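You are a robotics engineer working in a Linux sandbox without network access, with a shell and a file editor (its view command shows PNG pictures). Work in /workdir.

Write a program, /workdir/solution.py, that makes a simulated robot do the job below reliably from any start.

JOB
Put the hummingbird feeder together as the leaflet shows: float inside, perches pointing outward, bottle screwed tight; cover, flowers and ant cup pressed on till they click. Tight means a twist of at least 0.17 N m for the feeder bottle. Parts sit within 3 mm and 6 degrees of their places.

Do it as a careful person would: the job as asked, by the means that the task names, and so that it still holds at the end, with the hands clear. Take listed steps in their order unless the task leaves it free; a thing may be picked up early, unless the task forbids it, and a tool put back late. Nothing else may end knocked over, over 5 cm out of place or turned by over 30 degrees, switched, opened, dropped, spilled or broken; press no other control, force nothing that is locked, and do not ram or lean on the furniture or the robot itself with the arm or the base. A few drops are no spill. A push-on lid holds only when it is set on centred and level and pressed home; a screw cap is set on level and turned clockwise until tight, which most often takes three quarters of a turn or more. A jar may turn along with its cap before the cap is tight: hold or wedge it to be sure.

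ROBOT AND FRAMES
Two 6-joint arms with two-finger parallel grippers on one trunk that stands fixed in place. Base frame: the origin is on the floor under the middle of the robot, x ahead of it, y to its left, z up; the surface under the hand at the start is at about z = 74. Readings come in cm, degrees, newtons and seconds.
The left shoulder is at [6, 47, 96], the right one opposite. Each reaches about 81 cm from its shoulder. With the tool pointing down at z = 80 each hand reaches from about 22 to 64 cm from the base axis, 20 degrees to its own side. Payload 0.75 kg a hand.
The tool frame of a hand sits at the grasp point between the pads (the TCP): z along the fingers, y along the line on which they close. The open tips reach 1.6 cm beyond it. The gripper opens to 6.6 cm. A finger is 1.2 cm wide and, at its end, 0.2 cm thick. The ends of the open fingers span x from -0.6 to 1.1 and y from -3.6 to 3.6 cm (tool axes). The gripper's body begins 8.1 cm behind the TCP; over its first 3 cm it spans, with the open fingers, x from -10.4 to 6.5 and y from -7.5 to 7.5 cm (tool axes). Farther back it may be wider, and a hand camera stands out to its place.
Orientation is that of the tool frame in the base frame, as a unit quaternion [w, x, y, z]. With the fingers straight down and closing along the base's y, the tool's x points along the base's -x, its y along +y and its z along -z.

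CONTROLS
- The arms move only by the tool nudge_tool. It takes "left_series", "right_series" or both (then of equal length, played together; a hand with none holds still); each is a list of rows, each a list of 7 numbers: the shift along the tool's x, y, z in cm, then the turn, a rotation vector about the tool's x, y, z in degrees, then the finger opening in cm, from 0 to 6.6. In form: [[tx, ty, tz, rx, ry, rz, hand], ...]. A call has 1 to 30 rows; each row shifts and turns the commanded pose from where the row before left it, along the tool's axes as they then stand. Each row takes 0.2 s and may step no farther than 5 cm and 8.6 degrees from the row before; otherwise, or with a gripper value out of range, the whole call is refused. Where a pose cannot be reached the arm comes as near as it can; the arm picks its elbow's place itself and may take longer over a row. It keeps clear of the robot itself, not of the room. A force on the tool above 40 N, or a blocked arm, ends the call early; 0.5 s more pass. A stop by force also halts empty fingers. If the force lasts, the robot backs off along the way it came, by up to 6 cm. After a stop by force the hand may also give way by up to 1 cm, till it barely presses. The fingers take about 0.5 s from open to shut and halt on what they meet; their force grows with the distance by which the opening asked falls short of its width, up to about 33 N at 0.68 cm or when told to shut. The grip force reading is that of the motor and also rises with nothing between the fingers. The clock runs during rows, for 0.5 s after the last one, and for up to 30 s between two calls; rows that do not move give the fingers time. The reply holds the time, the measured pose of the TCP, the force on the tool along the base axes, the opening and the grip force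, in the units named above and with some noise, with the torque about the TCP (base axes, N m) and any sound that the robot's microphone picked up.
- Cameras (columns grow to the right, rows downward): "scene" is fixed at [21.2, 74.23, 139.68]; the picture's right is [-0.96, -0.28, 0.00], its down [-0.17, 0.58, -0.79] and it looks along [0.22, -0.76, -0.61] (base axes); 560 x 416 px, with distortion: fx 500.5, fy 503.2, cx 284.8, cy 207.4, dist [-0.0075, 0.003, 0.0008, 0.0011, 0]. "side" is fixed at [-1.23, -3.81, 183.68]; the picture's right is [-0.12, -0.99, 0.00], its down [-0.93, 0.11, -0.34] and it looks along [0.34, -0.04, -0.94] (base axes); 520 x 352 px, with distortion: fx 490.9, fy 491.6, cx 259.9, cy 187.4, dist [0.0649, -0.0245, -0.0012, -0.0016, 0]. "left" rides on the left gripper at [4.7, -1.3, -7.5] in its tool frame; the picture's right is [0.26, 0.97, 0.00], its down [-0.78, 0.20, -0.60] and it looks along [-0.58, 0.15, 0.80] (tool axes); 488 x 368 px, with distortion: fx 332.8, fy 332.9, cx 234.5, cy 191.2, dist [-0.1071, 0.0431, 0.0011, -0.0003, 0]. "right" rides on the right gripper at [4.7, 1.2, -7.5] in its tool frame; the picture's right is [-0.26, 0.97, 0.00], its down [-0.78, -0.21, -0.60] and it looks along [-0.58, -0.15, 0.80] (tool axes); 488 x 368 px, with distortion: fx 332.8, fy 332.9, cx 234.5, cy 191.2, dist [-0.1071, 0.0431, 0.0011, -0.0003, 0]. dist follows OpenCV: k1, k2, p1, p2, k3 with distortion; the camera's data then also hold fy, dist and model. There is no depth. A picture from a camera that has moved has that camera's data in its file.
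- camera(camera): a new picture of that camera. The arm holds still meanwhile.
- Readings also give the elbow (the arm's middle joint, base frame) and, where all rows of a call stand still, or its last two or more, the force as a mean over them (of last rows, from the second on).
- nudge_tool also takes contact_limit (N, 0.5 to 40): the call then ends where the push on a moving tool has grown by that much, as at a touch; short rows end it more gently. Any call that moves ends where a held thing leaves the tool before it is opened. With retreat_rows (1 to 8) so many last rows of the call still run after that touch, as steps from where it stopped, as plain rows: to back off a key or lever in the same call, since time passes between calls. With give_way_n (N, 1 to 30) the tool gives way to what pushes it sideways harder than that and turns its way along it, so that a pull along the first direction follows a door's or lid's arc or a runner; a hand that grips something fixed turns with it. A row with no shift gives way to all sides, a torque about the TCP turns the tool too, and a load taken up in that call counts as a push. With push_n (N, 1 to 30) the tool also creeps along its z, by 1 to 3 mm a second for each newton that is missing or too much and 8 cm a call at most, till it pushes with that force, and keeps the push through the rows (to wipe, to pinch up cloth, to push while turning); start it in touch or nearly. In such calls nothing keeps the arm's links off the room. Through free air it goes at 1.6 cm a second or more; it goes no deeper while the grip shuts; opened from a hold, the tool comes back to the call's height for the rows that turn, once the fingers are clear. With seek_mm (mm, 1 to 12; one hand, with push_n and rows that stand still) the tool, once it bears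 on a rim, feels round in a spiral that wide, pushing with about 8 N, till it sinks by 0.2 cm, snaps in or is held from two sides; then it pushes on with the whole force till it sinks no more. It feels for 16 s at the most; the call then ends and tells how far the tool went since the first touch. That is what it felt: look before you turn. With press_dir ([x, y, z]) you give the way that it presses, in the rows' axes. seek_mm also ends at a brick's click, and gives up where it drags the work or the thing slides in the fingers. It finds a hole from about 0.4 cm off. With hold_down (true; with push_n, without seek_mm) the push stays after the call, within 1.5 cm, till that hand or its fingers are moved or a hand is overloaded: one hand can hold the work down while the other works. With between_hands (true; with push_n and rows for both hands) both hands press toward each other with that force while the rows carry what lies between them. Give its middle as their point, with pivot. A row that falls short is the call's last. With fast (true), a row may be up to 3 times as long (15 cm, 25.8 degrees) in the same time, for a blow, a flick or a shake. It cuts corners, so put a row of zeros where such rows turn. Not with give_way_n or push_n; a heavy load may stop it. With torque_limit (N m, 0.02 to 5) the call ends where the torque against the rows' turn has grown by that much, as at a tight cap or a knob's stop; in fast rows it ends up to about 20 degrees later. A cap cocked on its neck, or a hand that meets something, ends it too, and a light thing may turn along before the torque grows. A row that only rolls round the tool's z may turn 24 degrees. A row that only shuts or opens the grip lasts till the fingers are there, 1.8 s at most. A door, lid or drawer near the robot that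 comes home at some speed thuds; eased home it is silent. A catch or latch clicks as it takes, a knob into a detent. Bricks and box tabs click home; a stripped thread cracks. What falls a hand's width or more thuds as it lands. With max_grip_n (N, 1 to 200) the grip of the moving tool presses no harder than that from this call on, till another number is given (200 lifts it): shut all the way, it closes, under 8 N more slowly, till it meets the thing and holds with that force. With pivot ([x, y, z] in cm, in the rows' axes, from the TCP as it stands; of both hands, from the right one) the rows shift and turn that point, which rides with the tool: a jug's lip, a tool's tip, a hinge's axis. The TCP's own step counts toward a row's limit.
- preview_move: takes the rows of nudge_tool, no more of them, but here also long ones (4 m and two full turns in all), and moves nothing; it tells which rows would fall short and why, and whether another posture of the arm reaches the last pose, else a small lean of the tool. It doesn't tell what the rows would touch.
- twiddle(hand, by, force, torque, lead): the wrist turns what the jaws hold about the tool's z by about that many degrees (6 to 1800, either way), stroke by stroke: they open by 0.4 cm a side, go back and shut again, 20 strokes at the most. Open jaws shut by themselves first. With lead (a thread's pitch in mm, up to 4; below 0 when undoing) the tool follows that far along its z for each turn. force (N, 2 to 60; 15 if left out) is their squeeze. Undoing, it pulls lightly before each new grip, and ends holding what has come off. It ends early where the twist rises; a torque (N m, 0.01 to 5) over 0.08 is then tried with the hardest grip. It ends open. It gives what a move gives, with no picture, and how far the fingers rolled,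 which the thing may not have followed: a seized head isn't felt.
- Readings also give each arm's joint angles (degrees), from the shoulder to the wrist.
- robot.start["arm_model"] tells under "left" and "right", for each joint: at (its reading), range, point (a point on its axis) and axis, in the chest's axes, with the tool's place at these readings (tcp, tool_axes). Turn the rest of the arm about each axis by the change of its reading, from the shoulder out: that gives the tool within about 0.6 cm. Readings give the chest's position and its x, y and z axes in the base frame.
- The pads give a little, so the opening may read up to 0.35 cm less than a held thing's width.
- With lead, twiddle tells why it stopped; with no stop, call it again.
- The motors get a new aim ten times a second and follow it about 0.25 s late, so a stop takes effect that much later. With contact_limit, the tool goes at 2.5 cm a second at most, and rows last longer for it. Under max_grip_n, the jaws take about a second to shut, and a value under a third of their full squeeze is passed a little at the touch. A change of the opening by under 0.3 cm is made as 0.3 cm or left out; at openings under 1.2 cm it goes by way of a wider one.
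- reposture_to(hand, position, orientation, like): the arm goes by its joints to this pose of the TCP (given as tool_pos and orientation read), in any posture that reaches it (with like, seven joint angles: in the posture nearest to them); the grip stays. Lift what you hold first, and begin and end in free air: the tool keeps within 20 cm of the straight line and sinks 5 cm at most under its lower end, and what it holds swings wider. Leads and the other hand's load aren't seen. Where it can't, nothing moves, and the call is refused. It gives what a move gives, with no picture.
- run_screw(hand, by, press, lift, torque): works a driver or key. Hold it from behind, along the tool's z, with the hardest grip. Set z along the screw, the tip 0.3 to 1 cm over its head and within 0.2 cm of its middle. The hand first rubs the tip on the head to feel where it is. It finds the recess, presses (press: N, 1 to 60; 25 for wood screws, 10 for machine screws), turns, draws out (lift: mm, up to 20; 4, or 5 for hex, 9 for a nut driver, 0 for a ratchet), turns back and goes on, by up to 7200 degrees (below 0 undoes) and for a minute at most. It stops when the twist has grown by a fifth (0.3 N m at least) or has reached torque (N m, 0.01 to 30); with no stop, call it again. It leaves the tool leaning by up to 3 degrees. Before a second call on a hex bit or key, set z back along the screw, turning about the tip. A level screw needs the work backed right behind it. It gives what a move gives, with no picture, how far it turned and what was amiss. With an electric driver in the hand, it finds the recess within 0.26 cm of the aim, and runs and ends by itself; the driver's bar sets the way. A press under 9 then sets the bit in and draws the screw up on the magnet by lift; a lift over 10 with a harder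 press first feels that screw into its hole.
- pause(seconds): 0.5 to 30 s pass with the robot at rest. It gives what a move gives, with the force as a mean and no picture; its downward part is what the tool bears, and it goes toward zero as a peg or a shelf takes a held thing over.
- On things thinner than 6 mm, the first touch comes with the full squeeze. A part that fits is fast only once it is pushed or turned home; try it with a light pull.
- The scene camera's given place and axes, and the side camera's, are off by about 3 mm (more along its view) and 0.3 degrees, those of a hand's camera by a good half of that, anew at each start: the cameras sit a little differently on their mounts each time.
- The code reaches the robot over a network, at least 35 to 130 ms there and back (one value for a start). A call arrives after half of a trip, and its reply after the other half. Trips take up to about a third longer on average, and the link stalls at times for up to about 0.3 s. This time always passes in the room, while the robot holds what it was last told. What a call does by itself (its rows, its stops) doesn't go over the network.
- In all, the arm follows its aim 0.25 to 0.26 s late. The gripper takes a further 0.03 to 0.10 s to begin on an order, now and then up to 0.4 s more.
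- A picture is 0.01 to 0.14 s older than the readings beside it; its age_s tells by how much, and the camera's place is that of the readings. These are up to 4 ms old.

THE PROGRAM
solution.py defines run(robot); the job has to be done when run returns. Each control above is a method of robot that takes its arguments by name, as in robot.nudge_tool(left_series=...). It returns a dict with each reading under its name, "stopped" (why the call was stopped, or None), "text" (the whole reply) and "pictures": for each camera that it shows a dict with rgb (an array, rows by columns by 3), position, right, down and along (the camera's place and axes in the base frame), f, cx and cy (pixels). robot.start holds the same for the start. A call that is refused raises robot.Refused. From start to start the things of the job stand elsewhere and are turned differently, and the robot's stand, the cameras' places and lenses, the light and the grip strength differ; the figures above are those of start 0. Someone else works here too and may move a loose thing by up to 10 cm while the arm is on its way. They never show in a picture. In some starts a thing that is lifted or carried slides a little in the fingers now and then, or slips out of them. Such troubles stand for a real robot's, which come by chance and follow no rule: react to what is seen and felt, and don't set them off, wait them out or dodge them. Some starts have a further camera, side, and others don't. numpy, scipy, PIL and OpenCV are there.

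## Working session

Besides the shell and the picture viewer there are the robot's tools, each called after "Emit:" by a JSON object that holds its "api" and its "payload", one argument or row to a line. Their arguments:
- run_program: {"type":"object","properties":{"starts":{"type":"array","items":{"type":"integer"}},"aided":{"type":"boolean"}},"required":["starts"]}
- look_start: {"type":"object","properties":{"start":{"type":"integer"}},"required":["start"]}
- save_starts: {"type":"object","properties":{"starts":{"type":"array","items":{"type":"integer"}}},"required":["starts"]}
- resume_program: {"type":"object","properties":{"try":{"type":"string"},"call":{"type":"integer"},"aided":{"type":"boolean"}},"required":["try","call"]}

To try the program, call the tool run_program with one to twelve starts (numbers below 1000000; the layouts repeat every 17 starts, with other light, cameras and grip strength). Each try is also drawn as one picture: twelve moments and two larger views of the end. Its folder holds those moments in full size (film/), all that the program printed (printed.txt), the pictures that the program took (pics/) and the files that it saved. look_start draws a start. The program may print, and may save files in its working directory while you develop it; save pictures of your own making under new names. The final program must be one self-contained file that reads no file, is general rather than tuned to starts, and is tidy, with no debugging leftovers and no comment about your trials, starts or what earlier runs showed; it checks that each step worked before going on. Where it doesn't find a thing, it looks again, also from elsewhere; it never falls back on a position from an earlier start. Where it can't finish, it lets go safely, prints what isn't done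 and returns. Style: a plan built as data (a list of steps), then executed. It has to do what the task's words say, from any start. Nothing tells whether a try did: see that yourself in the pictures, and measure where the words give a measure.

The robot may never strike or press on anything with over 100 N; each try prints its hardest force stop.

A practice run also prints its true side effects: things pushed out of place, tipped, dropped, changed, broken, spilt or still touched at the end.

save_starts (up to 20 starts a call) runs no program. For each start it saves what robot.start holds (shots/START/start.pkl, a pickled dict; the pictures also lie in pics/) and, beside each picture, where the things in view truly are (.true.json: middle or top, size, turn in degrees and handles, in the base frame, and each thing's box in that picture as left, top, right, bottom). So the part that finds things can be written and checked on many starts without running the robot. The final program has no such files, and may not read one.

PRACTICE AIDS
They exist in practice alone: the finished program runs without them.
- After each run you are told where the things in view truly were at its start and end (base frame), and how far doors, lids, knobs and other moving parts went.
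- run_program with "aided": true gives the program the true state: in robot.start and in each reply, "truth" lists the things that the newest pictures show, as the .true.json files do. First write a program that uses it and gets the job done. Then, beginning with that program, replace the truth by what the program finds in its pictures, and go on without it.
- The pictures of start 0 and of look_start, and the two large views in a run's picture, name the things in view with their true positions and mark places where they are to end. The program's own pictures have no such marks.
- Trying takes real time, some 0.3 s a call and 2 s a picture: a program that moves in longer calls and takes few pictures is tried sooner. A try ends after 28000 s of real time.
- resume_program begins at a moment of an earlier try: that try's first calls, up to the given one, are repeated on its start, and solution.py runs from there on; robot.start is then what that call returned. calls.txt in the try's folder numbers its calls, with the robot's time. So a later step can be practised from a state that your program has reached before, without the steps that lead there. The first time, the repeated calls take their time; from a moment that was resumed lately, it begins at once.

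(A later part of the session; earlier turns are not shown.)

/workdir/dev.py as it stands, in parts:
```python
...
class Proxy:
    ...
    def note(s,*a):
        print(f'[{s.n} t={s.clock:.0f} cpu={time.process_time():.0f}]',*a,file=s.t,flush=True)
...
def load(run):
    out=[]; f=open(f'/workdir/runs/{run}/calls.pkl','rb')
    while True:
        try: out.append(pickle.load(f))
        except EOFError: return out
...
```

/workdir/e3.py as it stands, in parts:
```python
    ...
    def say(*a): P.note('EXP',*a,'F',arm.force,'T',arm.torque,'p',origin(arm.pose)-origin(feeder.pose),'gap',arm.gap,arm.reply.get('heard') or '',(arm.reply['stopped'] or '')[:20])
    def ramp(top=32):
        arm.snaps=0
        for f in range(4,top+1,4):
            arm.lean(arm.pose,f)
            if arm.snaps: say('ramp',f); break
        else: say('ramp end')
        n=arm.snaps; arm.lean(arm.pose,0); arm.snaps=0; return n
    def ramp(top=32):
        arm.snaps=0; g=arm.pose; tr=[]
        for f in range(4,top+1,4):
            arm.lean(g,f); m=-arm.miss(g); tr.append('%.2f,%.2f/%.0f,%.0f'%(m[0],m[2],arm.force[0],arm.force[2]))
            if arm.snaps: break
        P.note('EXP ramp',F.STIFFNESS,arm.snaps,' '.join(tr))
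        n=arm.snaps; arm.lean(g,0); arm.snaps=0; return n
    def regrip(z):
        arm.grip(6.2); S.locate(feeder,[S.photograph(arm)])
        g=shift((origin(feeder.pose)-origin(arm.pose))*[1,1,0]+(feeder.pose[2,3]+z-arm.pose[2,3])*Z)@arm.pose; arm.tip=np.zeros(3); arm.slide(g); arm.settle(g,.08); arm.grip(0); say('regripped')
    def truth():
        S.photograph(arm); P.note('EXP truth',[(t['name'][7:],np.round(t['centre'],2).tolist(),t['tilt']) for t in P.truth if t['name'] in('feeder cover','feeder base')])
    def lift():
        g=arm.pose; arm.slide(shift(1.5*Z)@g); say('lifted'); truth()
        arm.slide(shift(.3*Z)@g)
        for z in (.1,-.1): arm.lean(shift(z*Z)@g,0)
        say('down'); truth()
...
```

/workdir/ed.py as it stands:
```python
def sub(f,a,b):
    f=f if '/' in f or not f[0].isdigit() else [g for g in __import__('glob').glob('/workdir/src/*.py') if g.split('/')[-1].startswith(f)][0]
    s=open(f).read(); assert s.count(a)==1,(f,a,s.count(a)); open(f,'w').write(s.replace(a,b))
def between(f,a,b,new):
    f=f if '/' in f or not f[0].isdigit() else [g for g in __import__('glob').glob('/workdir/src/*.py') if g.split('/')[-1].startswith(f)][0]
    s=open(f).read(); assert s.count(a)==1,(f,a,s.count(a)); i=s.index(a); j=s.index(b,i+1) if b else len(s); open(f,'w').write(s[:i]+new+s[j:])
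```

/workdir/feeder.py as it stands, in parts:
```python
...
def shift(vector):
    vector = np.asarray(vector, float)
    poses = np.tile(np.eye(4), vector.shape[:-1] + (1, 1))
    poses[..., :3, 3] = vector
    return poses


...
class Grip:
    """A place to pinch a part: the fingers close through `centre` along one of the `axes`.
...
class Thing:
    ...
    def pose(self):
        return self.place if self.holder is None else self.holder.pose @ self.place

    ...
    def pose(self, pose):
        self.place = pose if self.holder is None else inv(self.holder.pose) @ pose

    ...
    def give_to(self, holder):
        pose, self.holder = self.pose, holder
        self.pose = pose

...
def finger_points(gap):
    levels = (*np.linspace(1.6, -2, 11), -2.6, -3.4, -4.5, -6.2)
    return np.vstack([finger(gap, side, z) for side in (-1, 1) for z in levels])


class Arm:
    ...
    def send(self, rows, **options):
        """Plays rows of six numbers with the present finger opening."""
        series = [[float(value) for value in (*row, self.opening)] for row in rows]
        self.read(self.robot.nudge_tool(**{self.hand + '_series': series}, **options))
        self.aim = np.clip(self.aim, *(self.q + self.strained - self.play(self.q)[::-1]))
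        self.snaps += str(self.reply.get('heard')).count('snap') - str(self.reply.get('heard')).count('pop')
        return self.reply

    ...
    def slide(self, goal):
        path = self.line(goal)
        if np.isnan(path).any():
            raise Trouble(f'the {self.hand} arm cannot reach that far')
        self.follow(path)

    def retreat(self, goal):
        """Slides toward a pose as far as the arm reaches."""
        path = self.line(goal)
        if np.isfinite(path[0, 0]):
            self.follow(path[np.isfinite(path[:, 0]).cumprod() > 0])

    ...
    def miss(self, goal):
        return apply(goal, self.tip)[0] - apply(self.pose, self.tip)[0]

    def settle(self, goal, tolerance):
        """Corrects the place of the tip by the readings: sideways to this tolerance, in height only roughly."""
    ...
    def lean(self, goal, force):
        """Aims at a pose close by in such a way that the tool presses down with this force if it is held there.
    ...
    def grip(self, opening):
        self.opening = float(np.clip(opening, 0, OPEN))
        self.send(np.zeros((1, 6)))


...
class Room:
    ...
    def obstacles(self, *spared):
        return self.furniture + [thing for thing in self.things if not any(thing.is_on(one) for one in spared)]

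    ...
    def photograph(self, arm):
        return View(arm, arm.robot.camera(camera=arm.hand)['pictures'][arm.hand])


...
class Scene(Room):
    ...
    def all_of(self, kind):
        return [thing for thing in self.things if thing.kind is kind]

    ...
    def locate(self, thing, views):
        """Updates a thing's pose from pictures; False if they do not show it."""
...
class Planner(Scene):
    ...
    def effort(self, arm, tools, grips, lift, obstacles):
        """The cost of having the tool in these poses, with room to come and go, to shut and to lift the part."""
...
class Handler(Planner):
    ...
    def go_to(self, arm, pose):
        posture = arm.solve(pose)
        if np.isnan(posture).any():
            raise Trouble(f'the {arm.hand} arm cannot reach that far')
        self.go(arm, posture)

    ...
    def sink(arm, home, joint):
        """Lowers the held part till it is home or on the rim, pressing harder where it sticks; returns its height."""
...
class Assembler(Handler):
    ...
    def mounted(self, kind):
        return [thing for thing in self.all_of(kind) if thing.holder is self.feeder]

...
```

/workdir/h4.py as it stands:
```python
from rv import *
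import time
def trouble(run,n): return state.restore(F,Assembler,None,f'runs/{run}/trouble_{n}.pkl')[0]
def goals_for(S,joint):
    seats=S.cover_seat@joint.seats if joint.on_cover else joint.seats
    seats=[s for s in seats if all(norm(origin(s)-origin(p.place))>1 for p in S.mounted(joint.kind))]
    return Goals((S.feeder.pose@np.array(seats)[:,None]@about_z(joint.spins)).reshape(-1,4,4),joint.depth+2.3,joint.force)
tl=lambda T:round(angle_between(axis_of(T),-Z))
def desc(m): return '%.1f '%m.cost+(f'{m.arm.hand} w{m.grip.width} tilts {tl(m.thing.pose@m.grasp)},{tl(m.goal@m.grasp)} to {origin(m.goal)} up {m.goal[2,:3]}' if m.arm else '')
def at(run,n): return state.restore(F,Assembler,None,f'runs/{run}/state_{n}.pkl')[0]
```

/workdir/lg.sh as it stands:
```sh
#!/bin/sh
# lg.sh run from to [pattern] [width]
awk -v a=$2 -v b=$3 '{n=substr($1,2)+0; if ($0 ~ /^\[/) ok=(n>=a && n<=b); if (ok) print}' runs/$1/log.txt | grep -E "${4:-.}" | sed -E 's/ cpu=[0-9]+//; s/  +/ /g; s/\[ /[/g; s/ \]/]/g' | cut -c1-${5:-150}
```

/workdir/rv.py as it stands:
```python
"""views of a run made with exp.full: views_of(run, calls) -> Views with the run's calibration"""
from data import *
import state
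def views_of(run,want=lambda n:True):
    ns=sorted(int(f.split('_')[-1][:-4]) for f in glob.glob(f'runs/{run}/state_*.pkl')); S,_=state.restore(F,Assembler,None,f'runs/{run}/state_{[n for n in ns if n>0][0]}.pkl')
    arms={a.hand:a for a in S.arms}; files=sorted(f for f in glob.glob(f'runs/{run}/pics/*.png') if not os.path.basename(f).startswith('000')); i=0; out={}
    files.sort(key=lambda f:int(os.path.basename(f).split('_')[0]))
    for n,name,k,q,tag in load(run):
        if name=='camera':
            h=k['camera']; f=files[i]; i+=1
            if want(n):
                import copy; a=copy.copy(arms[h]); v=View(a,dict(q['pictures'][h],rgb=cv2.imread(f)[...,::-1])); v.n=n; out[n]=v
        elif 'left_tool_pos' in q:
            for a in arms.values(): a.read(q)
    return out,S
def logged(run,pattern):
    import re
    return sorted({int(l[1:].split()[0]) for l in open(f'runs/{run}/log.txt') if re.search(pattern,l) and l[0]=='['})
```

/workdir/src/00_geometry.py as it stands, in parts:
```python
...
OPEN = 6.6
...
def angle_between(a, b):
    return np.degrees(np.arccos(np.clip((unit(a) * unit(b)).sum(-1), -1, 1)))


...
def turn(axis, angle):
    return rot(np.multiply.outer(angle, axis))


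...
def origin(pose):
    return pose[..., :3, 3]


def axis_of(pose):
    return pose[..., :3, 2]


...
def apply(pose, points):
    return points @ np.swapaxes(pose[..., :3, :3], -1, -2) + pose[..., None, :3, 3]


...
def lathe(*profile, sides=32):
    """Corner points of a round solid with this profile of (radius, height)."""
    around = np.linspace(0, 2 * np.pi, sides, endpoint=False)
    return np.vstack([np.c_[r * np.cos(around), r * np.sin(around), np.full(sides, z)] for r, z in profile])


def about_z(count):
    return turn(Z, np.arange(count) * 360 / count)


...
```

Emit:
{"api": "resume_program", "payload": {
  "try": "021_start24",
  "call": 700,
  "aided": true
}}

```text
start 24: the program ran to its end; ended at 1013 s after 99 calls; force stops 0; side effects: none; picture: runs/024_start24/film.png
truly, at the start (base frame, cm): feeder base middle [46.5, 9.0, 75.3], turned -90.0 degrees; feeder float middle [44.8, 22.1, 74.9], turned 121.0 degrees; feeder perch middle [58.8, 2.5, 74.5], turned 80.0 degrees; feeder perch middle [30.5, 7.1, 74.5], turned 154.0 degrees; feeder perch middle [40.9, -34.8, 74.5], turned 0.0 degrees; feeder perch middle [31.4, -10.5, 74.5], turned 81.0 degrees; feeder cover middle [38.6, 41.4, 75.5], turned -123.0 degrees; feeder flower middle [62.3, 41.3, 75.2], turned 26.0 degrees; feeder flower middle [31.6, 24.5, 75.2], turned -2.0 degrees; feeder flower middle [55.0, 22.3, 75.2], turned -41.0 degrees; feeder flower middle [58.8, 29.8, 75.2], turned -77.0 degrees; feeder bottle middle [70.4, -25.6, 76.6], turned -1.0 degrees; ant cup middle [50.5, -22.3, 75.9], turned 107.0 degrees; flower block middle [53.5, 34.0, 74.8], turned -90.0 degrees; perch block middle [38.5, -18.0, 74.9], turned -90.0 degrees; bottle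 block middle [52.5, -11.0, 74.9], turned -90.0 degrees
truly, at the end (base frame, cm): feeder base middle [55.6, -45.6, 75.3], turned -104.0 degrees; feeder perch middle [46.9, -43.5, 75.8], turned 166.0 degrees; feeder perch middle [57.7, -37.0, 75.8], turned 76.0 degrees; feeder perch middle [64.3, -47.8, 75.8], turned -14.0 degrees; feeder cover middle [55.6, -45.6, 77.6], turned -98.0 degrees; feeder flower middle [55.0, -49.9, 77.6], turned -27.0 degrees; feeder flower middle [51.2, -45.0, 77.6], turned 153.0 degrees; feeder flower middle [56.2, -41.4, 77.6], turned -44.0 degrees; feeder flower middle [59.8, -46.3, 77.6], turned -116.0 degrees; feeder bottle middle [55.6, -45.6, 83.6], turned -109.0 degrees; ant cup middle [55.6, -45.6, 90.9], turned 100.0 degrees; perch block middle [38.5, -18.0, 74.9], turned -90.0 degrees; bottle block middle [52.5, -11.0, 74.9], turned -90.0 degrees; flower block middle [53.5, 34.0, 74.8], turned -90.0 degrees
```

```bash
cd /workdir; ./lg.sh 024_start24 0 2000 "EXP|Trace|Error|send" 200 | sed 's/ T \[[^]]*\]//'
```

```text
[700 t=930] EXP start F [-7.4 0. 19.4] p [0.16 -0.06 16.99] gap 4.48 snap, pop 
[701 t=930] EXP released F [-1.4 1. 11.2] p [0.14 -0.05 17.01] gap 4.48 
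[708 t=937] EXP ramp [5. 4.9 7. 5. 8. 5.] 0 0.00,-0.01/-3,11 0.00,-0.01/-3,13 0.00,-0.02/0,16 0.01,-0.02/0,19 0.01,-0.03/-3,21 0.02,-0.05/-4,23 0.02,-0.06/-1,29
[710 t=938] EXP truth [('base', [56.2, -45.5, 75.3], 0), ('cover', [56.2, -45.5, 77.5], 0)]
[714 t=942] EXP regripped F [3.1 -0.9 0.2] p [-0.09 0.04 16.73] gap 4.51 
[721 t=948] EXP ramp [5. 4.9 7. 5. 8. 5.] 0 -0.02,-0.06/-2,4 0.00,-0.08/1,7 0.01,-0.16/1,12 0.08,-0.18/-1,16 0.08,-0.20/0,18 0.07,-0.23/-1,21 0.07,-0.37/3,25
[723 t=949] EXP truth [('base', [56.1, -45.5, 75.3], 0), ('cover', [56.1, -45.5, 77.5], 0)]
[724 t=950] EXP lifted F [0.7 -0.2 -2.7] p [-0.16 0.13 17.69] gap 4.51 
[725 t=950] EXP truth [('base', [56.0, -45.5, 75.3], 0), ('cover', [56.0, -45.4, 78.8], 0)]
[728 t=953] EXP down F [-3.7 -0.9 6.4] p [-0.07 -0. 16.53] gap 4.51 
[729 t=953] EXP truth [('base', [55.9, -45.6, 75.3], 0), ('cover', [56.0, -45.6, 77.6], 0)]
[734 t=958] EXP regripped F [-3. 0.9 0.8] p [0.04 -0.03 17.09] gap 4.51 
[737 t=960] EXP pressed out F [-2.8 -0.2 18.1] p [0.15 -0.04 16.82] gap 4.51 
[738 t=961] EXP off 1 F [-7.6 -0.5 20.3] p [0.18 -0.03 16.82] gap 4.51 
[739 t=962] EXP off 2 F [-7.2 -0.9 20.6] p [0.19 -0.04 16.82] gap 4.51 
[740 t=964] EXP off 3 F [-8.1 -0.3 22.] p [0.25 -0.1 16.82] gap 4.51 
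[741 t=964] EXP off 4 F [-11. -1.7 21.8] p [0.32 -0.11 16.81] gap 4.51 
[742 t=965] EXP off 5 F [-9.3 -0.6 17.7] p [0.58 -0.08 16.79] gap 4.51 
[743 t=966] EXP off 6 F [-10.1 -0.3 19.] p [0.64 -0.1 16.76] gap 4.51 
[744 t=967] EXP off 7 F [-9.1 -0.7 17.3] p [0.88 -0.06 16.73] gap 4.51 
[745 t=968] EXP off 8 F [-9.3 -0.5 19.4] p [1.04 -0.07 16.7] gap 4.51 
[747 t=969] EXP truth [('base', [56.8, -45.5, 75.3], 0), ('cover', [56.9, -45.5, 77.6], 1)]
[754 t=975] EXP regripped F [-0.1 -0.3 0.] p [0. 0.16 16.73] gap 4.51 
[757 t=978] EXP pressed in F [1.2 0.3 14.8] p [0.07 0.35 16.37] gap 4.45 
[758 t=979] EXP off 1 F [2.1 0.4 15.6] p [0.06 0.34 16.37] gap 4.45 
[759 t=980] EXP off 2 F [8.6 -0.4 16.1] p [-0.04 0.34 16.38] gap 4.45 
[760 t=981] EXP off 3 F [8.3 0. 16.3] p [-0.2 0.32 16.38] gap 4.45 
[761 t=982] EXP off 4 F [8.5 0.2 15.3] p [-0.32 0.3 16.36] gap 4.45 
[762 t=983] EXP off 5 F [8.6 1.3 15.5] p [-0.51 0.3 16.36] gap 4.45 
[763 t=984] EXP off 6 F [6.2 -0.5 17.7] p [-0.6 0.31 16.33] gap 4.45 
[764 t=985] EXP off 7 F [7.3 0.3 18.8] p [-0.6 0.27 16.33] gap 4.45 
[765 t=986] EXP off 8 F [6.9 1.6 14.9] p [-0.76 0.27 16.36] gap 4.45 
[767 t=987] EXP truth [('base', [55.3, -45.6, 75.3], 0), ('cover', [55.3, -45.6, 77.6], 1)]
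[775 t=994] EXP regripped F [-1.6 -1. 0.7] p [-0.1 0.05 16.89] gap 4.48 
[778 t=996] EXP pressed left F [-7.6 -2. 18.7] p [-0.24 -0.14 16.57] gap 4.48 
[779 t=997] EXP off 1 F [-9.5 -2.8 19.5] p [-0.23 -0.15 16.55] gap 4.48 
[780 t=998] EXP off 2 F [-7.8 -1.2 22.7] p [-0.22 -0.15 16.55] gap 4.48 
[781 t=999] EXP off 3 F [-8.2 -1.2 21.6] p [-0.21 -0.16 16.55] gap 4.48 
[782 t=1000] EXP off 4 F [-8.4 -2.4 20.7] p [-0.2 -0.15 16.55] gap 4.48 
[783 t=1001] EXP off 5 F [-7.6 -1.6 20.8] p [-0.2 -0.14 16.55] gap 4.48 
[784 t=1002] EXP off 6 F [-9. -2.5 21.4] p [-0.2 -0.13 16.55] gap 4.48 
[785 t=1003] EXP off 7 F [-8.5 -2.5 21.5] p [-0.2 -0.12 16.54] gap 4.48 
[786 t=1004] EXP off 8 F [-7.2 -3.6 19.5] p [-0.22 -0.11 16.53] gap 4.48 
[788 t=1005] EXP truth [('base', [55.5, -45.6, 75.3], 0), ('cover', [55.6, -45.6, 77.6], 1)]
[792 t=1008] EXP regripped F [-1.4 0.1 1.4] p [0.02 0.02 16.99] gap 4.45 
[793 t=1010] EXP lifted F [1.3 -0.6 -1.4] p [-0.09 0.09 18.06] gap 4.42 
[794 t=1010] EXP truth [('base', [55.5, -45.6, 75.3], 0), ('cover', [55.5, -45.5, 78.9], 2)]
[797 t=1012] EXP down F [-2.4 0.1 2.] p [0.04 0.04 16.99] gap 4.42 
[798 t=1012] EXP truth [('base', [55.6, -45.6, 75.3], 0), ('cover', [55.6, -45.6, 77.8], 2)]
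```

```bash
cd /workdir && python - <<'E'
from ed import *
between('/workdir/e3.py',"    try:\n        say('start')",None,'''    def reseat(h):
        g=arm.pose; arm.slide(shift(h*Z)@g); say('lifted'); truth()
        arm.slide(shift(.8*Z)@g); arm.settle(shift(.8*Z)@g,.06)
        for z in (.5,.25,0,-.15): arm.lean(shift(z*Z)@g,0)
        say('down'); truth(); n=ramp(36); truth(); return n
    try:
        say('start'); arm.lean(arm.pose,0); say('released')
        F.STIFFNESS[2],F.STIFFNESS[4]=7,8
        regrip(11.2)
        for h in (1.3,2.5,4):
            if reseat(h)>0: say('RESEATED'); break
        lift()
        arm.grip(OPEN)
    except Exception: P.note(traceback.format_exc()); print('CRASH')
''')
E
```

```text
(no output)
```

Emit:
{"api": "resume_program", "payload": {
  "try": "021_start24",
  "call": 700,
  "aided": true
}}

```text
start 24: the program ran to its end; ended at 995 s after 80 calls; force stops 0; side effects: hum moat is still touched; picture: runs/025_start24/film.png
truly, at the start (base frame, cm): feeder base middle [46.5, 9.0, 75.3], turned -90.0 degrees; feeder float middle [44.8, 22.1, 74.9], turned 121.0 degrees; feeder perch middle [58.8, 2.5, 74.5], turned 80.0 degrees; feeder perch middle [30.5, 7.1, 74.5], turned 154.0 degrees; feeder perch middle [40.9, -34.8, 74.5], turned 0.0 degrees; feeder perch middle [31.4, -10.5, 74.5], turned 81.0 degrees; feeder cover middle [38.6, 41.4, 75.5], turned -123.0 degrees; feeder flower middle [62.3, 41.3, 75.2], turned 26.0 degrees; feeder flower middle [31.6, 24.5, 75.2], turned -2.0 degrees; feeder flower middle [55.0, 22.3, 75.2], turned -41.0 degrees; feeder flower middle [58.8, 29.8, 75.2], turned -77.0 degrees; feeder bottle middle [70.4, -25.6, 76.6], turned -1.0 degrees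; ant cup middle [50.5, -22.3, 75.9], turned 107.0 degrees; flower block middle [53.5, 34.0, 74.8], turned -90.0 degrees; perch block middle [38.5, -18.0, 74.9], turned -90.0 degrees; bottle block middle [52.5, -11.0, 74.9], turned -90.0 degrees
truly, at the end (base frame, cm): feeder base middle [56.2, -45.7, 75.3], turned -106.0 degrees; feeder perch middle [53.8, -54.3, 75.8], turned -106.0 degrees; feeder perch middle [47.7, -43.3, 75.8], turned 164.0 degrees; feeder perch middle [58.7, -37.1, 75.8], turned 74.0 degrees; feeder perch middle [64.8, -48.2, 75.8], turned -16.0 degrees; feeder cover middle [56.2, -45.6, 77.7], turned -105.0 degrees; feeder flower middle [55.2, -49.8, 77.7], turned -34.0 degrees; feeder flower middle [52.0, -44.5, 77.7], turned 147.0 degrees; feeder flower middle [57.4, -41.5, 77.6], turned -50.0 degrees; feeder flower middle [60.4, -46.8, 77.6], turned -123.0 degrees; feeder bottle middle [56.3, -45.6, 83.7], turned -115.0 degrees; ant cup middle [56.5, -45.5, 91.0], turned 93.0 degrees; perch block middle [38.5, -18.0, 74.9], turned -90.0 degrees; bottle block middle [52.5, -11.0, 74.9], turned -90.0 degrees; flower block middle [53.5, 34.0, 74.8], turned -90.0 degrees
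```

```bash
cd /workdir; ./lg.sh 025_start24 0 2000 "EXP|Trace|Error|send" 200 | sed 's/ T \[[^]]*\]//'
```

```text
[700 t=930] EXP start F [-7.4 0. 19.4] p [0.16 -0.06 16.99] gap 4.48 snap, pop 
[701 t=930] EXP released F [-1.4 1. 11.2] p [0.14 -0.05 17.01] gap 4.48 
[707 t=936] EXP regripped F [-0.5 -0.9 2.4] p [0.05 -0.08 11.38] gap 5.04 
[708 t=937] EXP lifted F [0.6 0.2 -3.5] p [-0.13 0.04 11.92] gap 5.04 
[709 t=937] EXP truth [('base', [55.9, -45.5, 75.3], 0), ('cover', [55.9, -45.3, 78.2], 1)]
[716 t=943] EXP down F [-1.3 -0.5 3.7] p [0.16 -0.07 11.82] gap 5.04 
[717 t=943] EXP truth [('base', [56.0, -45.4, 75.3], 0), ('cover', [56.3, -45.5, 78.1], 0)]
[726 t=952] EXP ramp [5. 4.9 7. 5. 8. 5.] 0 -0.01,-0.02/-1,3 -0.17,-0.43/-2,2 -0.12,-0.47/-4,9 -0.11,-0.48/-0,10 -0.11,-0.50/-1,13 -0.11,-0.52/-0,16 -0.10,-0.53/-1,19 -0.11,-0.55/2,21 -0.11,-0.58/0,26
[728 t=953] EXP truth [('base', [56.0, -45.5, 75.3], 0), ('cover', [56.1, -45.5, 77.7], 1)]
[729 t=954] EXP lifted F [0.4 0.8 -2.9] p [-0.1 -0.03 13.86] gap 5.04 
[730 t=954] EXP truth [('base', [55.9, -45.5, 75.3], 0), ('cover', [56.0, -45.4, 80.1], 1)]
[737 t=961] EXP down F [-1.5 0.4 5.7] p [0.15 -0.06 11.39] gap 5.04 
[738 t=961] EXP truth [('base', [56.1, -45.5, 75.3], 0), ('cover', [56.2, -45.5, 77.7], 1)]
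[747 t=969] EXP ramp [5. 4.9 7. 5. 8. 5.] 0 0.02,-0.02/-1,8 0.01,-0.03/-2,9 0.03,-0.09/-3,13 0.05,-0.10/-2,16 0.05,-0.11/-1,20 0.05,-0.17/-6,33 0.05,-0.17/-5,29 0.05,-0.17/-3,32 0.05,-0.18/-2,32
[749 t=970] EXP truth [('base', [56.2, -45.5, 75.3], 0), ('cover', [56.2, -45.5, 77.6], 1)]
[750 t=972] EXP lifted F [0.6 -0.4 -4.1] p [0.28 -0.09 15.05] gap 5.04 
[751 t=972] EXP truth [('base', [56.1, -45.5, 75.3], 0), ('cover', [56.3, -45.6, 81.3], 1)]
[761 t=981] EXP down F [-3.4 -0.6 4.8] p [0.22 -0.03 11.4] gap 5.04 
[762 t=981] EXP truth [('base', [56.2, -45.5, 75.3], 0), ('cover', [56.2, -45.5, 77.7], 1)]
[771 t=990] EXP ramp [5. 4.9 7. 5. 8. 5.] 0 0.07,-0.03/-4,7 0.08,-0.07/-3,10 0.10,-0.09/-4,16 0.10,-0.10/-2,17 0.11,-0.10/-4,20 0.11,-0.19/-4,34 0.10,-0.18/-5,30 0.11,-0.17/-6,28 0.12,-0.19/-5,33
[773 t=990] EXP truth [('base', [56.3, -45.5, 75.3], 0), ('cover', [56.3, -45.5, 77.6], 1)]
[774 t=992] EXP lifted F [0.9 -0.2 -3.2] p [0.35 -0.04 12.33] gap 5.04 
[775 t=992] EXP truth [('base', [56.3, -45.5, 75.3], 0), ('cover', [56.3, -45.5, 78.6], 1)]
[778 t=994] EXP down F [0.3 -0.5 0.5] p [0.24 -0.13 11.46] gap 5.04 
[779 t=994] EXP truth [('base', [56.2, -45.7, 75.3], 0), ('cover', [56.2, -45.6, 77.7], 1)]
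```

```bash
cd /workdir && python - <<'E'
from ed import *
between('/workdir/e3.py',"    try:\n        say('start')",None,'''    def ramp2(top=39):
        arm.snaps=0; g=arm.pose; tr=[]
        for f in range(6,60,3):
            arm.lean(arm.pose,f); m=-arm.miss(g); tr.append('%.2f,%.2f/%.0f,%.0f'%(m[0],m[2],arm.force[0],arm.force[2]))
            if arm.snaps or arm.force[2]>top: break
        P.note('EXP ramp',arm.snaps,' '.join(tr)); truth()
        n=arm.snaps; arm.lean(arm.pose,0); arm.snaps=0; return n
    try:
        say('start'); arm.lean(arm.pose,0); say('released')
        F.STIFFNESS[2],F.STIFFNESS[4]=7,8
        g=arm.pose; arm.slide(shift(3.5*Z)@g); truth(); arm.send(np.zeros((10,6)))
        arm.slide(shift(.9*Z)@g); arm.settle(shift(.9*Z)@g,.06)
        for z in (.5,.25,0,-.15): arm.lean(shift(z*Z)@g,0)
        say('down'); truth()
        if ramp(26)<=0:
          for z in (11.2,11.6,11.2):
            regrip(z); truth()
            if ramp2(37)>0: say('RESEATED'); break
        lift()
        arm.grip(OPEN)
    except Exception: P.note(traceback.format_exc()); print('CRASH')
''')
E
```

```text
(no output)
```

Emit:
{"api": "resume_program", "payload": {
  "try": "021_start24",
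  "call": 700,
  "aided": true
}}

```text
start 24: the program ran to its end; ended at 983 s after 59 calls; force stops 1, the hardest at 40 N; side effects: hum bottle is still touched; picture: runs/026_start24/film.png
truly, at the start (base frame, cm): feeder base middle [46.5, 9.0, 75.3], turned -90.0 degrees; feeder float middle [44.8, 22.1, 74.9], turned 121.0 degrees; feeder perch middle [58.8, 2.5, 74.5], turned 80.0 degrees; feeder perch middle [30.5, 7.1, 74.5], turned 154.0 degrees; feeder perch middle [40.9, -34.8, 74.5], turned 0.0 degrees; feeder perch middle [31.4, -10.5, 74.5], turned 81.0 degrees; feeder cover middle [38.6, 41.4, 75.5], turned -123.0 degrees; feeder flower middle [62.3, 41.3, 75.2], turned 26.0 degrees; feeder flower middle [31.6, 24.5, 75.2], turned -2.0 degrees; feeder flower middle [55.0, 22.3, 75.2], turned -41.0 degrees; feeder flower middle [58.8, 29.8, 75.2], turned -77.0 degrees; feeder bottle middle [70.4, -25.6, 76.6], turned -1.0 degrees; ant cup middle [50.5, -22.3, 75.9], turned 107.0 degrees; flower block middle [53.5, 34.0, 74.8], turned -90.0 degrees; perch block middle [38.5, -18.0, 74.9], turned -90.0 degrees; bottle block middle [52.5, -11.0, 74.9], turned -90.0 degrees
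truly, at the end (base frame, cm): feeder base middle [56.1, -45.5, 75.3], turned -106.0 degrees; feeder perch middle [53.7, -54.1, 75.8], turned -107.0 degrees; feeder perch middle [47.6, -43.1, 75.8], turned 164.0 degrees; feeder perch middle [58.6, -37.0, 75.8], turned 75.0 degrees; feeder perch middle [64.8, -47.9, 75.8], turned -16.0 degrees; feeder cover middle [56.1, -45.5, 77.5], turned -105.0 degrees; feeder flower middle [55.1, -49.7, 77.5], turned -34.0 degrees; feeder flower middle [51.9, -44.3, 77.5], turned 147.0 degrees; feeder flower middle [57.3, -41.4, 77.5], turned -50.0 degrees; feeder flower middle [60.3, -46.6, 77.5], turned -123.0 degrees; feeder bottle middle [56.2, -45.5, 83.5], turned -115.0 degrees; ant cup middle [56.2, -45.5, 90.8], turned 93.0 degrees; perch block middle [38.5, -18.0, 74.9], turned -90.0 degrees; bottle block middle [52.5, -11.0, 74.9], turned -90.0 degrees; flower block middle [53.5, 34.0, 74.8], turned -90.0 degrees
CRASH
```

```bash
cd /workdir; ./lg.sh 026_start24 0 2000 "EXP|Trace|Error|send" 260 | sed 's/ T \[[^]]*\]//'
```

```text
[700 t=930] EXP start F [-7.4 0. 19.4] p [0.16 -0.06 16.99] gap 4.48 snap, pop 
[701 t=930] EXP released F [-1.3 1. 11.2] p [0.13 -0.05 17.01] gap 4.48 
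[703 t=932] EXP truth [('base', [56.2, -45.5, 75.3], 0), ('cover', [56.0, -45.6, 80.4], 1)]
[711 t=941] EXP down F [-0.5 0.5 3.6] p [0.19 -0.06 17.16] gap 4.48 
[712 t=941] EXP truth [('base', [56.3, -45.5, 75.3], 0), ('cover', [56.3, -45.5, 77.6], 0)]
[718 t=947] EXP ramp [5. 4.9 7. 5. 8. 5.] 0 0.02,-0.01/-2,4 0.02,-0.02/-3,7 0.03,-0.04/-3,12 0.03,-0.07/-2,16 0.04,-0.09/-4,18 0.05,-0.11/-2,21
[727 t=955] EXP regripped F [5.5 0.6 3.7] p [-0.02 -0.04 11.39] gap 5.04 
[728 t=955] EXP truth [('base', [56.2, -45.5, 75.3], 0), ('cover', [56.1, -45.5, 77.6], 0)]
[740 t=967] EXP ramp 0 -0.04,-0.02/1,10 -0.03,-0.04/-0,15 -0.02,-0.05/2,18 -0.01,-0.06/2,19 -0.00,-0.10/0,21 -0.01,-0.19/-0,24 -0.01,-0.19/-0,26 0.00,-0.20/1,30 0.01,-0.22/3,35 0.01,-0.21/0,35 0.01,-0.22/-2,37 0.01,-0.22/-1,37
[741 t=967] EXP truth [('base', [56.1, -45.5, 75.3], 0), ('cover', [56.0, -45.5, 77.5], 0)]
[746 t=971] EXP regripped F [2.7 -0.5 -0.7] p [0.02 0.07 11.6] gap 5.04 
[747 t=971] EXP truth [('base', [56.1, -45.5, 75.3], 0), ('cover', [56.2, -45.5, 77.5], 0)]
[759 t=983] send right 2 {} gap 5.04 F [-3.3, -0.4, 2.9] {'stopped': 'stopped in row 2 (right hand): the force on the tool passed its limit at 40 N (the readings are from after the stop); the commanded pose is now the measured one'}
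[759 t=983] Traceback (most recent call last):
```

```bash
cd /workdir && python - <<'E'
from dev import *
print([(n,r['heard']) for n,name,k,r,tag in load('026_start24') if r.get('heard')])
from ed import *
between('/workdir/e3.py',"    try:\n        say('start')",None,'''    try:
        say('start'); arm.lean(arm.pose,0); say('released')
        F.STIFFNESS[2],F.STIFFNESS[4]=7,8
        for k in range(3):
            regrip(11.2); truth(); ramp2(30)
            arm.grip(OPEN); truth(); regrip(11.2); lift()
        arm.grip(OPEN); truth()
    except Exception: P.note(traceback.format_exc()); print('CRASH')
''')
E
cat solution.py
```

```text
[]
import sys; sys.path.insert(0,'/workdir')
from e3 import go
def run(robot): go(robot)
```

Emit:
{"api": "resume_program", "payload": {
  "try": "021_start24",
  "call": 700,
  "aided": true
}}

```text
start 24: the program ran to its end; ended at 991 s after 81 calls; force stops 1, the hardest at 40 N; side effects: none; picture: runs/027_start24/film.png
truly, at the start (base frame, cm): feeder base middle [46.5, 9.0, 75.3], turned -90.0 degrees; feeder float middle [44.8, 22.1, 74.9], turned 121.0 degrees; feeder perch middle [58.8, 2.5, 74.5], turned 80.0 degrees; feeder perch middle [30.5, 7.1, 74.5], turned 154.0 degrees; feeder perch middle [40.9, -34.8, 74.5], turned 0.0 degrees; feeder perch middle [31.4, -10.5, 74.5], turned 81.0 degrees; feeder cover middle [38.6, 41.4, 75.5], turned -123.0 degrees; feeder flower middle [62.3, 41.3, 75.2], turned 26.0 degrees; feeder flower middle [31.6, 24.5, 75.2], turned -2.0 degrees; feeder flower middle [55.0, 22.3, 75.2], turned -41.0 degrees; feeder flower middle [58.8, 29.8, 75.2], turned -77.0 degrees; feeder bottle middle [70.4, -25.6, 76.6], turned -1.0 degrees; ant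 cup middle [50.5, -22.3, 75.9], turned 107.0 degrees; flower block middle [53.5, 34.0, 74.8], turned -90.0 degrees; perch block middle [38.5, -18.0, 74.9], turned -90.0 degrees; bottle block middle [52.5, -11.0, 74.9], turned -90.0 degrees
truly, at the end (base frame, cm): feeder base middle [56.2, -45.4, 75.3], turned -107.0 degrees; feeder perch middle [53.6, -53.9, 75.8], turned -107.0 degrees; feeder perch middle [47.7, -42.8, 75.8], turned 163.0 degrees; feeder perch middle [58.8, -36.8, 75.8], turned 73.0 degrees; feeder perch middle [64.7, -48.0, 75.8], turned -17.0 degrees; feeder cover middle [56.5, -45.5, 78.0], turned -104.0 degrees; feeder flower middle [55.5, -49.7, 77.9], turned -33.0 degrees; feeder flower middle [52.3, -44.3, 77.8], turned 147.0 degrees; feeder flower middle [57.7, -41.3, 77.9], turned -50.0 degrees; feeder flower middle [60.7, -46.6, 78.0], turned -122.0 degrees; feeder bottle middle [56.4, -45.4, 84.0], turned -115.0 degrees; ant cup middle [56.2, -45.4, 91.2], turned 93.0 degrees; perch block middle [38.5, -18.0, 74.9], turned -90.0 degrees; bottle block middle [52.5, -11.0, 74.9], turned -90.0 degrees; flower block middle [53.5, 34.0, 74.8], turned -90.0 degrees
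CRASH
```

```bash
cd /workdir; r=$(ls runs | tail -1); echo $r; ./lg.sh $r 0 2000 "EXP|Trace|Error|send" 260 | sed 's/ T \[[^]]*\]//'; python - <<E
from dev import *
print([(n,r['heard']) for n,name,k,r,tag in load('$r') if r.get('heard')])
E
```

```text
027_start24
[700 t=930] EXP start F [-7.4 0. 19.4] p [0.16 -0.06 16.99] gap 4.48 snap, pop 
[701 t=930] EXP released F [-1.4 1. 11.2] p [0.14 -0.05 17.01] gap 4.48 
[705 t=935] EXP regripped F [-2.2 0.4 6.4] p [0.01 -0.04 11.36] gap 5.04 
[706 t=935] EXP truth [('base', [56.0, -45.5, 75.3], 0), ('cover', [56.0, -45.5, 77.6], 1)]
[715 t=944] EXP ramp 0 -0.00,-0.06/1,14 0.01,-0.06/-1,15 0.02,-0.07/-1,17 0.03,-0.09/1,22 0.03,-0.10/-1,23 0.05,-0.13/-7,23 0.05,-0.17/-8,28 0.05,-0.18/-8,28 0.03,-0.22/-6,32
[716 t=944] EXP truth [('base', [56.0, -45.5, 75.3], 0), ('cover', [56.1, -45.5, 77.5], 0)]
[719 t=945] EXP truth [('base', [56.0, -45.5, 75.3], 0), ('cover', [56.1, -45.5, 77.5], 0)]
[724 t=950] EXP regripped F [-2. -0.7 -0.6] p [0.06 -0.02 11.17] gap 5.04 
[725 t=951] EXP lifted F [0.4 -0.2 -3.2] p [-0.02 0.01 11.9] gap 5.04 
[726 t=951] EXP truth [('base', [56.2, -45.5, 75.3], 0), ('cover', [56.1, -45.5, 78.2], 1)]
[729 t=953] EXP down F [-2. 0. 0.7] p [-0.02 0.05 11.32] gap 5.04 
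[730 t=953] EXP truth [('base', [56.1, -45.4, 75.3], 0), ('cover', [56.1, -45.4, 77.7], 0)]
[735 t=958] EXP regripped F [-1. -0.6 3.5] p [0. -0.05 11.3] gap 5.04 
[736 t=958] EXP truth [('base', [56.2, -45.4, 75.3], 0), ('cover', [56.2, -45.5, 77.6], 0)]
[745 t=966] EXP ramp 0 0.01,-0.03/-2,8 0.02,-0.06/-2,13 0.06,-0.09/-3,16 0.06,-0.12/-1,19 0.06,-0.13/-1,21 0.07,-0.14/-3,24 0.07,-0.15/-4,26 0.08,-0.16/-2,29 0.03,-0.28/-3,30
[746 t=966] EXP truth [('base', [56.2, -45.4, 75.3], 0), ('cover', [56.2, -45.5, 77.5], 0)]
[749 t=968] EXP truth [('base', [56.2, -45.4, 75.3], 0), ('cover', [56.2, -45.5, 77.5], 0)]
[754 t=972] EXP regripped F [0.7 0.2 1.2] p [0.09 0.01 11.22] gap 5.04 
[755 t=973] EXP lifted F [1.5 -0.4 -3.1] p [-0.18 0.11 12.19] gap 5.04 
[756 t=973] EXP truth [('base', [56.1, -45.4, 75.3], 0), ('cover', [56.1, -45.3, 78.6], 1)]
[759 t=976] EXP down F [-3.5 0.7 8.] p [0.11 -0.01 11.7] gap 5.04 
[760 t=976] EXP truth [('base', [56.1, -45.4, 75.3], 0), ('cover', [56.4, -45.5, 78.1], 0)]
[769 t=983] EXP regripped F [-9.1 -2. 25.3] p [0.22 0.08 11.55] gap 5.01 
[770 t=983] EXP truth [('base', [56.1, -45.4, 75.3], 0), ('cover', [56.5, -45.4, 78.0], 1)]
[771 t=984] EXP ramp 0 0.01,-0.02/-9,31
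[772 t=984] EXP truth [('base', [56.1, -45.4, 75.3], 0), ('cover', [56.5, -45.4, 78.0], 1)]
[775 t=986] EXP truth [('base', [56.1, -45.4, 75.3], 0), ('cover', [56.5, -45.4, 78.0], 1)]
[781 t=991] send right 1 {} gap 6.19 F [-2.7, -1.5, 3.5] {'stopped': 'stopped in row 1 (right hand): the force on the tool passed its limit at 40 N (the readings are from after the stop); the commanded pose is now the measured one'}
[781 t=991] Traceback (most recent call last):
[]
```

```bash
cd /workdir
python - <<'E'
from ed import *
between('/workdir/e3.py',"    try:\n        say('start')",None,'''    def poke():
        spots=apply(S.cover_seat,lathe((3.3,1.07),sides=8))[1::2]
        P.note('EXP spots',spots.tolist())
        turns=(about_z(16)[:,None,None]@turn(Y,np.arange(0,53,7.5))[:,None]@DOWN@about_z(4)).reshape(-1,4,4)@shift(-PAD)
        turns=shift(-np.outer(apply(turns,finger_points(0))[...,2].min(1),Z))@turns
        tools=(shift(spots)[:,None]@turns).reshape(-1,4,4)
        tips=Grip((0,0,0),[],-1.3,0)
        cost=S.effort(arm,shift(.7*Z)@feeder.pose@tools,[tips]*len(tools),.5,S.obstacles(arm))
        tool=tools[cost.argmin()]; P.note('EXP cost',cost.min(),np.isfinite(cost).sum(),angle_between(axis_of(tool),-Z))
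        arm.opening=arm.gap=0
        S.go_to(arm,shift(.7*Z)@feeder.pose@tool@shift(-HOVER*Z)); S.locate(feeder,[S.photograph(arm)])
        arm.tip=PAD; home=feeder.pose@tool; arm.slide(shift(.7*Z)@home); arm.settle(shift(.7*Z)@home,.1); S.photograph(arm)
        S.sink(arm,home,COVER_ON_BASE); n=arm.snaps; say('poked',n); truth()
        arm.retreat(shift(.7*Z)@arm.pose@shift(-HOVER*Z)); return n
    try:
        say('start'); arm.lean(arm.pose,0); say('released')
        F.STIFFNESS[2],F.STIFFNESS[4]=7,8
        cup=S.all_of(CUP)[0]; cup.give_to(feeder); cup.place=CUP_ON_STUD.seats[0]; S.move=None
        arm.grip(OPEN); top=shift(4.5*Z)@arm.pose; arm.slide(top)
        if poke()<=0: poke()
        arm.opening=arm.gap=OPEN; S.go_to(arm,top); regrip(11.2); lift()
        arm.grip(OPEN); truth()
    except Exception: P.note(traceback.format_exc()); print('CRASH')
''')
E
grep -n "def lathe" -A8 src/00_geometry.py; python - <<'E'
from h4 import *
S=trouble('021_start24',727); feeder=S.feeder; arm=S.arms[1]
cup=S.all_of(CUP)[0]; cup.give_to(feeder); cup.place=CUP_ON_STUD.seats[0]
spots=apply(S.cover_seat,lathe((3.3,1.07),sides=8))[1::2]; print(spots, [origin(f.place) for f in S.mounted(FLOWER)])
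turns=(about_z(16)[:,None,None]@turn(Y,np.arange(0,53,7.5))[:,None]@DOWN@about_z(4)).reshape(-1,4,4)@shift(-PAD)
turns=shift(-np.outer(apply(turns,finger_points(0))[...,2].min(1),Z))@turns
tools=(shift(spots)[:,None]@turns).reshape(-1,4,4)
tips=Grip((0,0,0),[],-1.3,0)
cost=S.effort(arm,shift(.7*Z)@feeder.pose@tools,[tips]*len(tools),.5,S.obstacles(arm)); tool=tools[cost.argmin()]
print(cost.min(),np.isfinite(cost).sum(),tl(tool),tool)
E
```

```text
110:def lathe(*profile, sides=32):
111-    """Corner points of a round solid with this profile of (radius, height)."""
112-    around = np.linspace(0, 2 * np.pi, sides, endpoint=False)
113-    return np.vstack([np.c_[r * np.cos(around), r * np.sin(around), np.full(sides, z)] for r, z in profile])
114-
115-
116-def about_z(count):
117-    return turn(Z, np.arange(count) * 360 / count)
118-
[[ 2.28  2.38  3.09]
 [-2.38  2.28  3.09]
 [-2.28 -2.38  3.09]
 [ 2.38 -2.28  3.09]] [array([ 0.09, -4.3 ,  2.17]), array([-0.09,  4.3 ,  2.17]), array([-4.3 , -0.09,  2.17]), array([4.3 , 0.09, 2.17])]
2.058305859695342 48 38 [[-0.56  0.71  0.43 -2.89]
 [ 0.56  0.71 -0.43  2.8 ]
 [-0.61 -0.   -0.79  4.89]
 [ 0.    0.    0.    1.  ]]
```

Emit:
{"api": "resume_program", "payload": {
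  "try": "021_start24",
  "call": 700,
  "aided": true
}}

```text
start 24: the program ran to its end; ended at 957 s after 24 calls; force stops 1, the hardest at 42 N; side effects: hum cover is still touched; picture: runs/028_start24/film.png
truly, at the start (base frame, cm): feeder base middle [46.5, 9.0, 75.3], turned -90.0 degrees; feeder float middle [44.8, 22.1, 74.9], turned 121.0 degrees; feeder perch middle [58.8, 2.5, 74.5], turned 80.0 degrees; feeder perch middle [30.5, 7.1, 74.5], turned 154.0 degrees; feeder perch middle [40.9, -34.8, 74.5], turned 0.0 degrees; feeder perch middle [31.4, -10.5, 74.5], turned 81.0 degrees; feeder cover middle [38.6, 41.4, 75.5], turned -123.0 degrees; feeder flower middle [62.3, 41.3, 75.2], turned 26.0 degrees; feeder flower middle [31.6, 24.5, 75.2], turned -2.0 degrees; feeder flower middle [55.0, 22.3, 75.2], turned -41.0 degrees; feeder flower middle [58.8, 29.8, 75.2], turned -77.0 degrees; feeder bottle middle [70.4, -25.6, 76.6], turned -1.0 degrees; ant cup middle [50.5, -22.3, 75.9], turned 107.0 degrees; flower block middle [53.5, 34.0, 74.8], turned -90.0 degrees; perch block middle [38.5, -18.0, 74.9], turned -90.0 degrees; bottle block middle [52.5, -11.0, 74.9], turned -90.0 degrees
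truly, at the end (base frame, cm): feeder base middle [56.3, -45.5, 75.3], turned -106.0 degrees; feeder perch middle [47.7, -43.1, 75.8], turned 165.0 degrees; feeder perch middle [58.9, -37.0, 75.8], turned 73.0 degrees; feeder perch middle [64.9, -48.0, 75.8], turned -16.0 degrees; feeder cover middle [56.3, -45.6, 77.6], turned -107.0 degrees; feeder flower middle [55.1, -49.7, 77.6], turned -36.0 degrees; feeder flower middle [52.2, -44.3, 77.6], turned 145.0 degrees; feeder flower middle [57.6, -41.5, 77.6], turned -53.0 degrees; feeder flower middle [60.4, -46.9, 77.6], turned -125.0 degrees; feeder bottle middle [56.3, -45.6, 83.6], turned -118.0 degrees; ant cup middle [56.3, -45.6, 90.9], turned 91.0 degrees; perch block middle [38.5, -18.0, 74.9], turned -90.0 degrees; bottle block middle [52.5, -11.0, 74.9], turned -90.0 degrees; flower block middle [53.5, 34.0, 74.8], turned -90.0 degrees
CRASH
```

```bash
cd /workdir; r=$(ls runs | tail -1); echo $r; ./lg.sh $r 0 2000 "EXP [^s]|SINK|Trace|Error|send|locate" 400 | sed 's/ T \[[^]]*\]//'; python - <<E
from dev import *
print([(n,r['heard']) for n,name,k,r,tag in load('$r') if r.get('heard')])
E
```

```text
028_start24
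[701 t=930] EXP released F [-1.3 1. 11.2] p [0.13 -0.05 17.01] gap 4.48 
[703 t=933] EXP cost 2.058305859695342 48 37.500000000149356
[705 t=939] locate feeder True [0.13 0.02 0.29 -0.03 -0.07 -1.44] score 0.95 share 0.91 pts 96 ERR [-0.3 0.1 0.3] tilt 0/0
[724 t=957] send right 2 {} gap 0.03 F [-1.6, -0.6, 4.7] {'stopped': 'stopped in row 2 (right hand): the force on the tool passed its limit at 42 N (the readings are from after the stop); the commanded pose is now the measured one'}
[724 t=957] Traceback (most recent call last):
 try: r=osink(arm,home,joint); P.note('SINK %.2f snapped %s'%(r,arm.snaps),' '.join(trace[1:])); return r
[]
```

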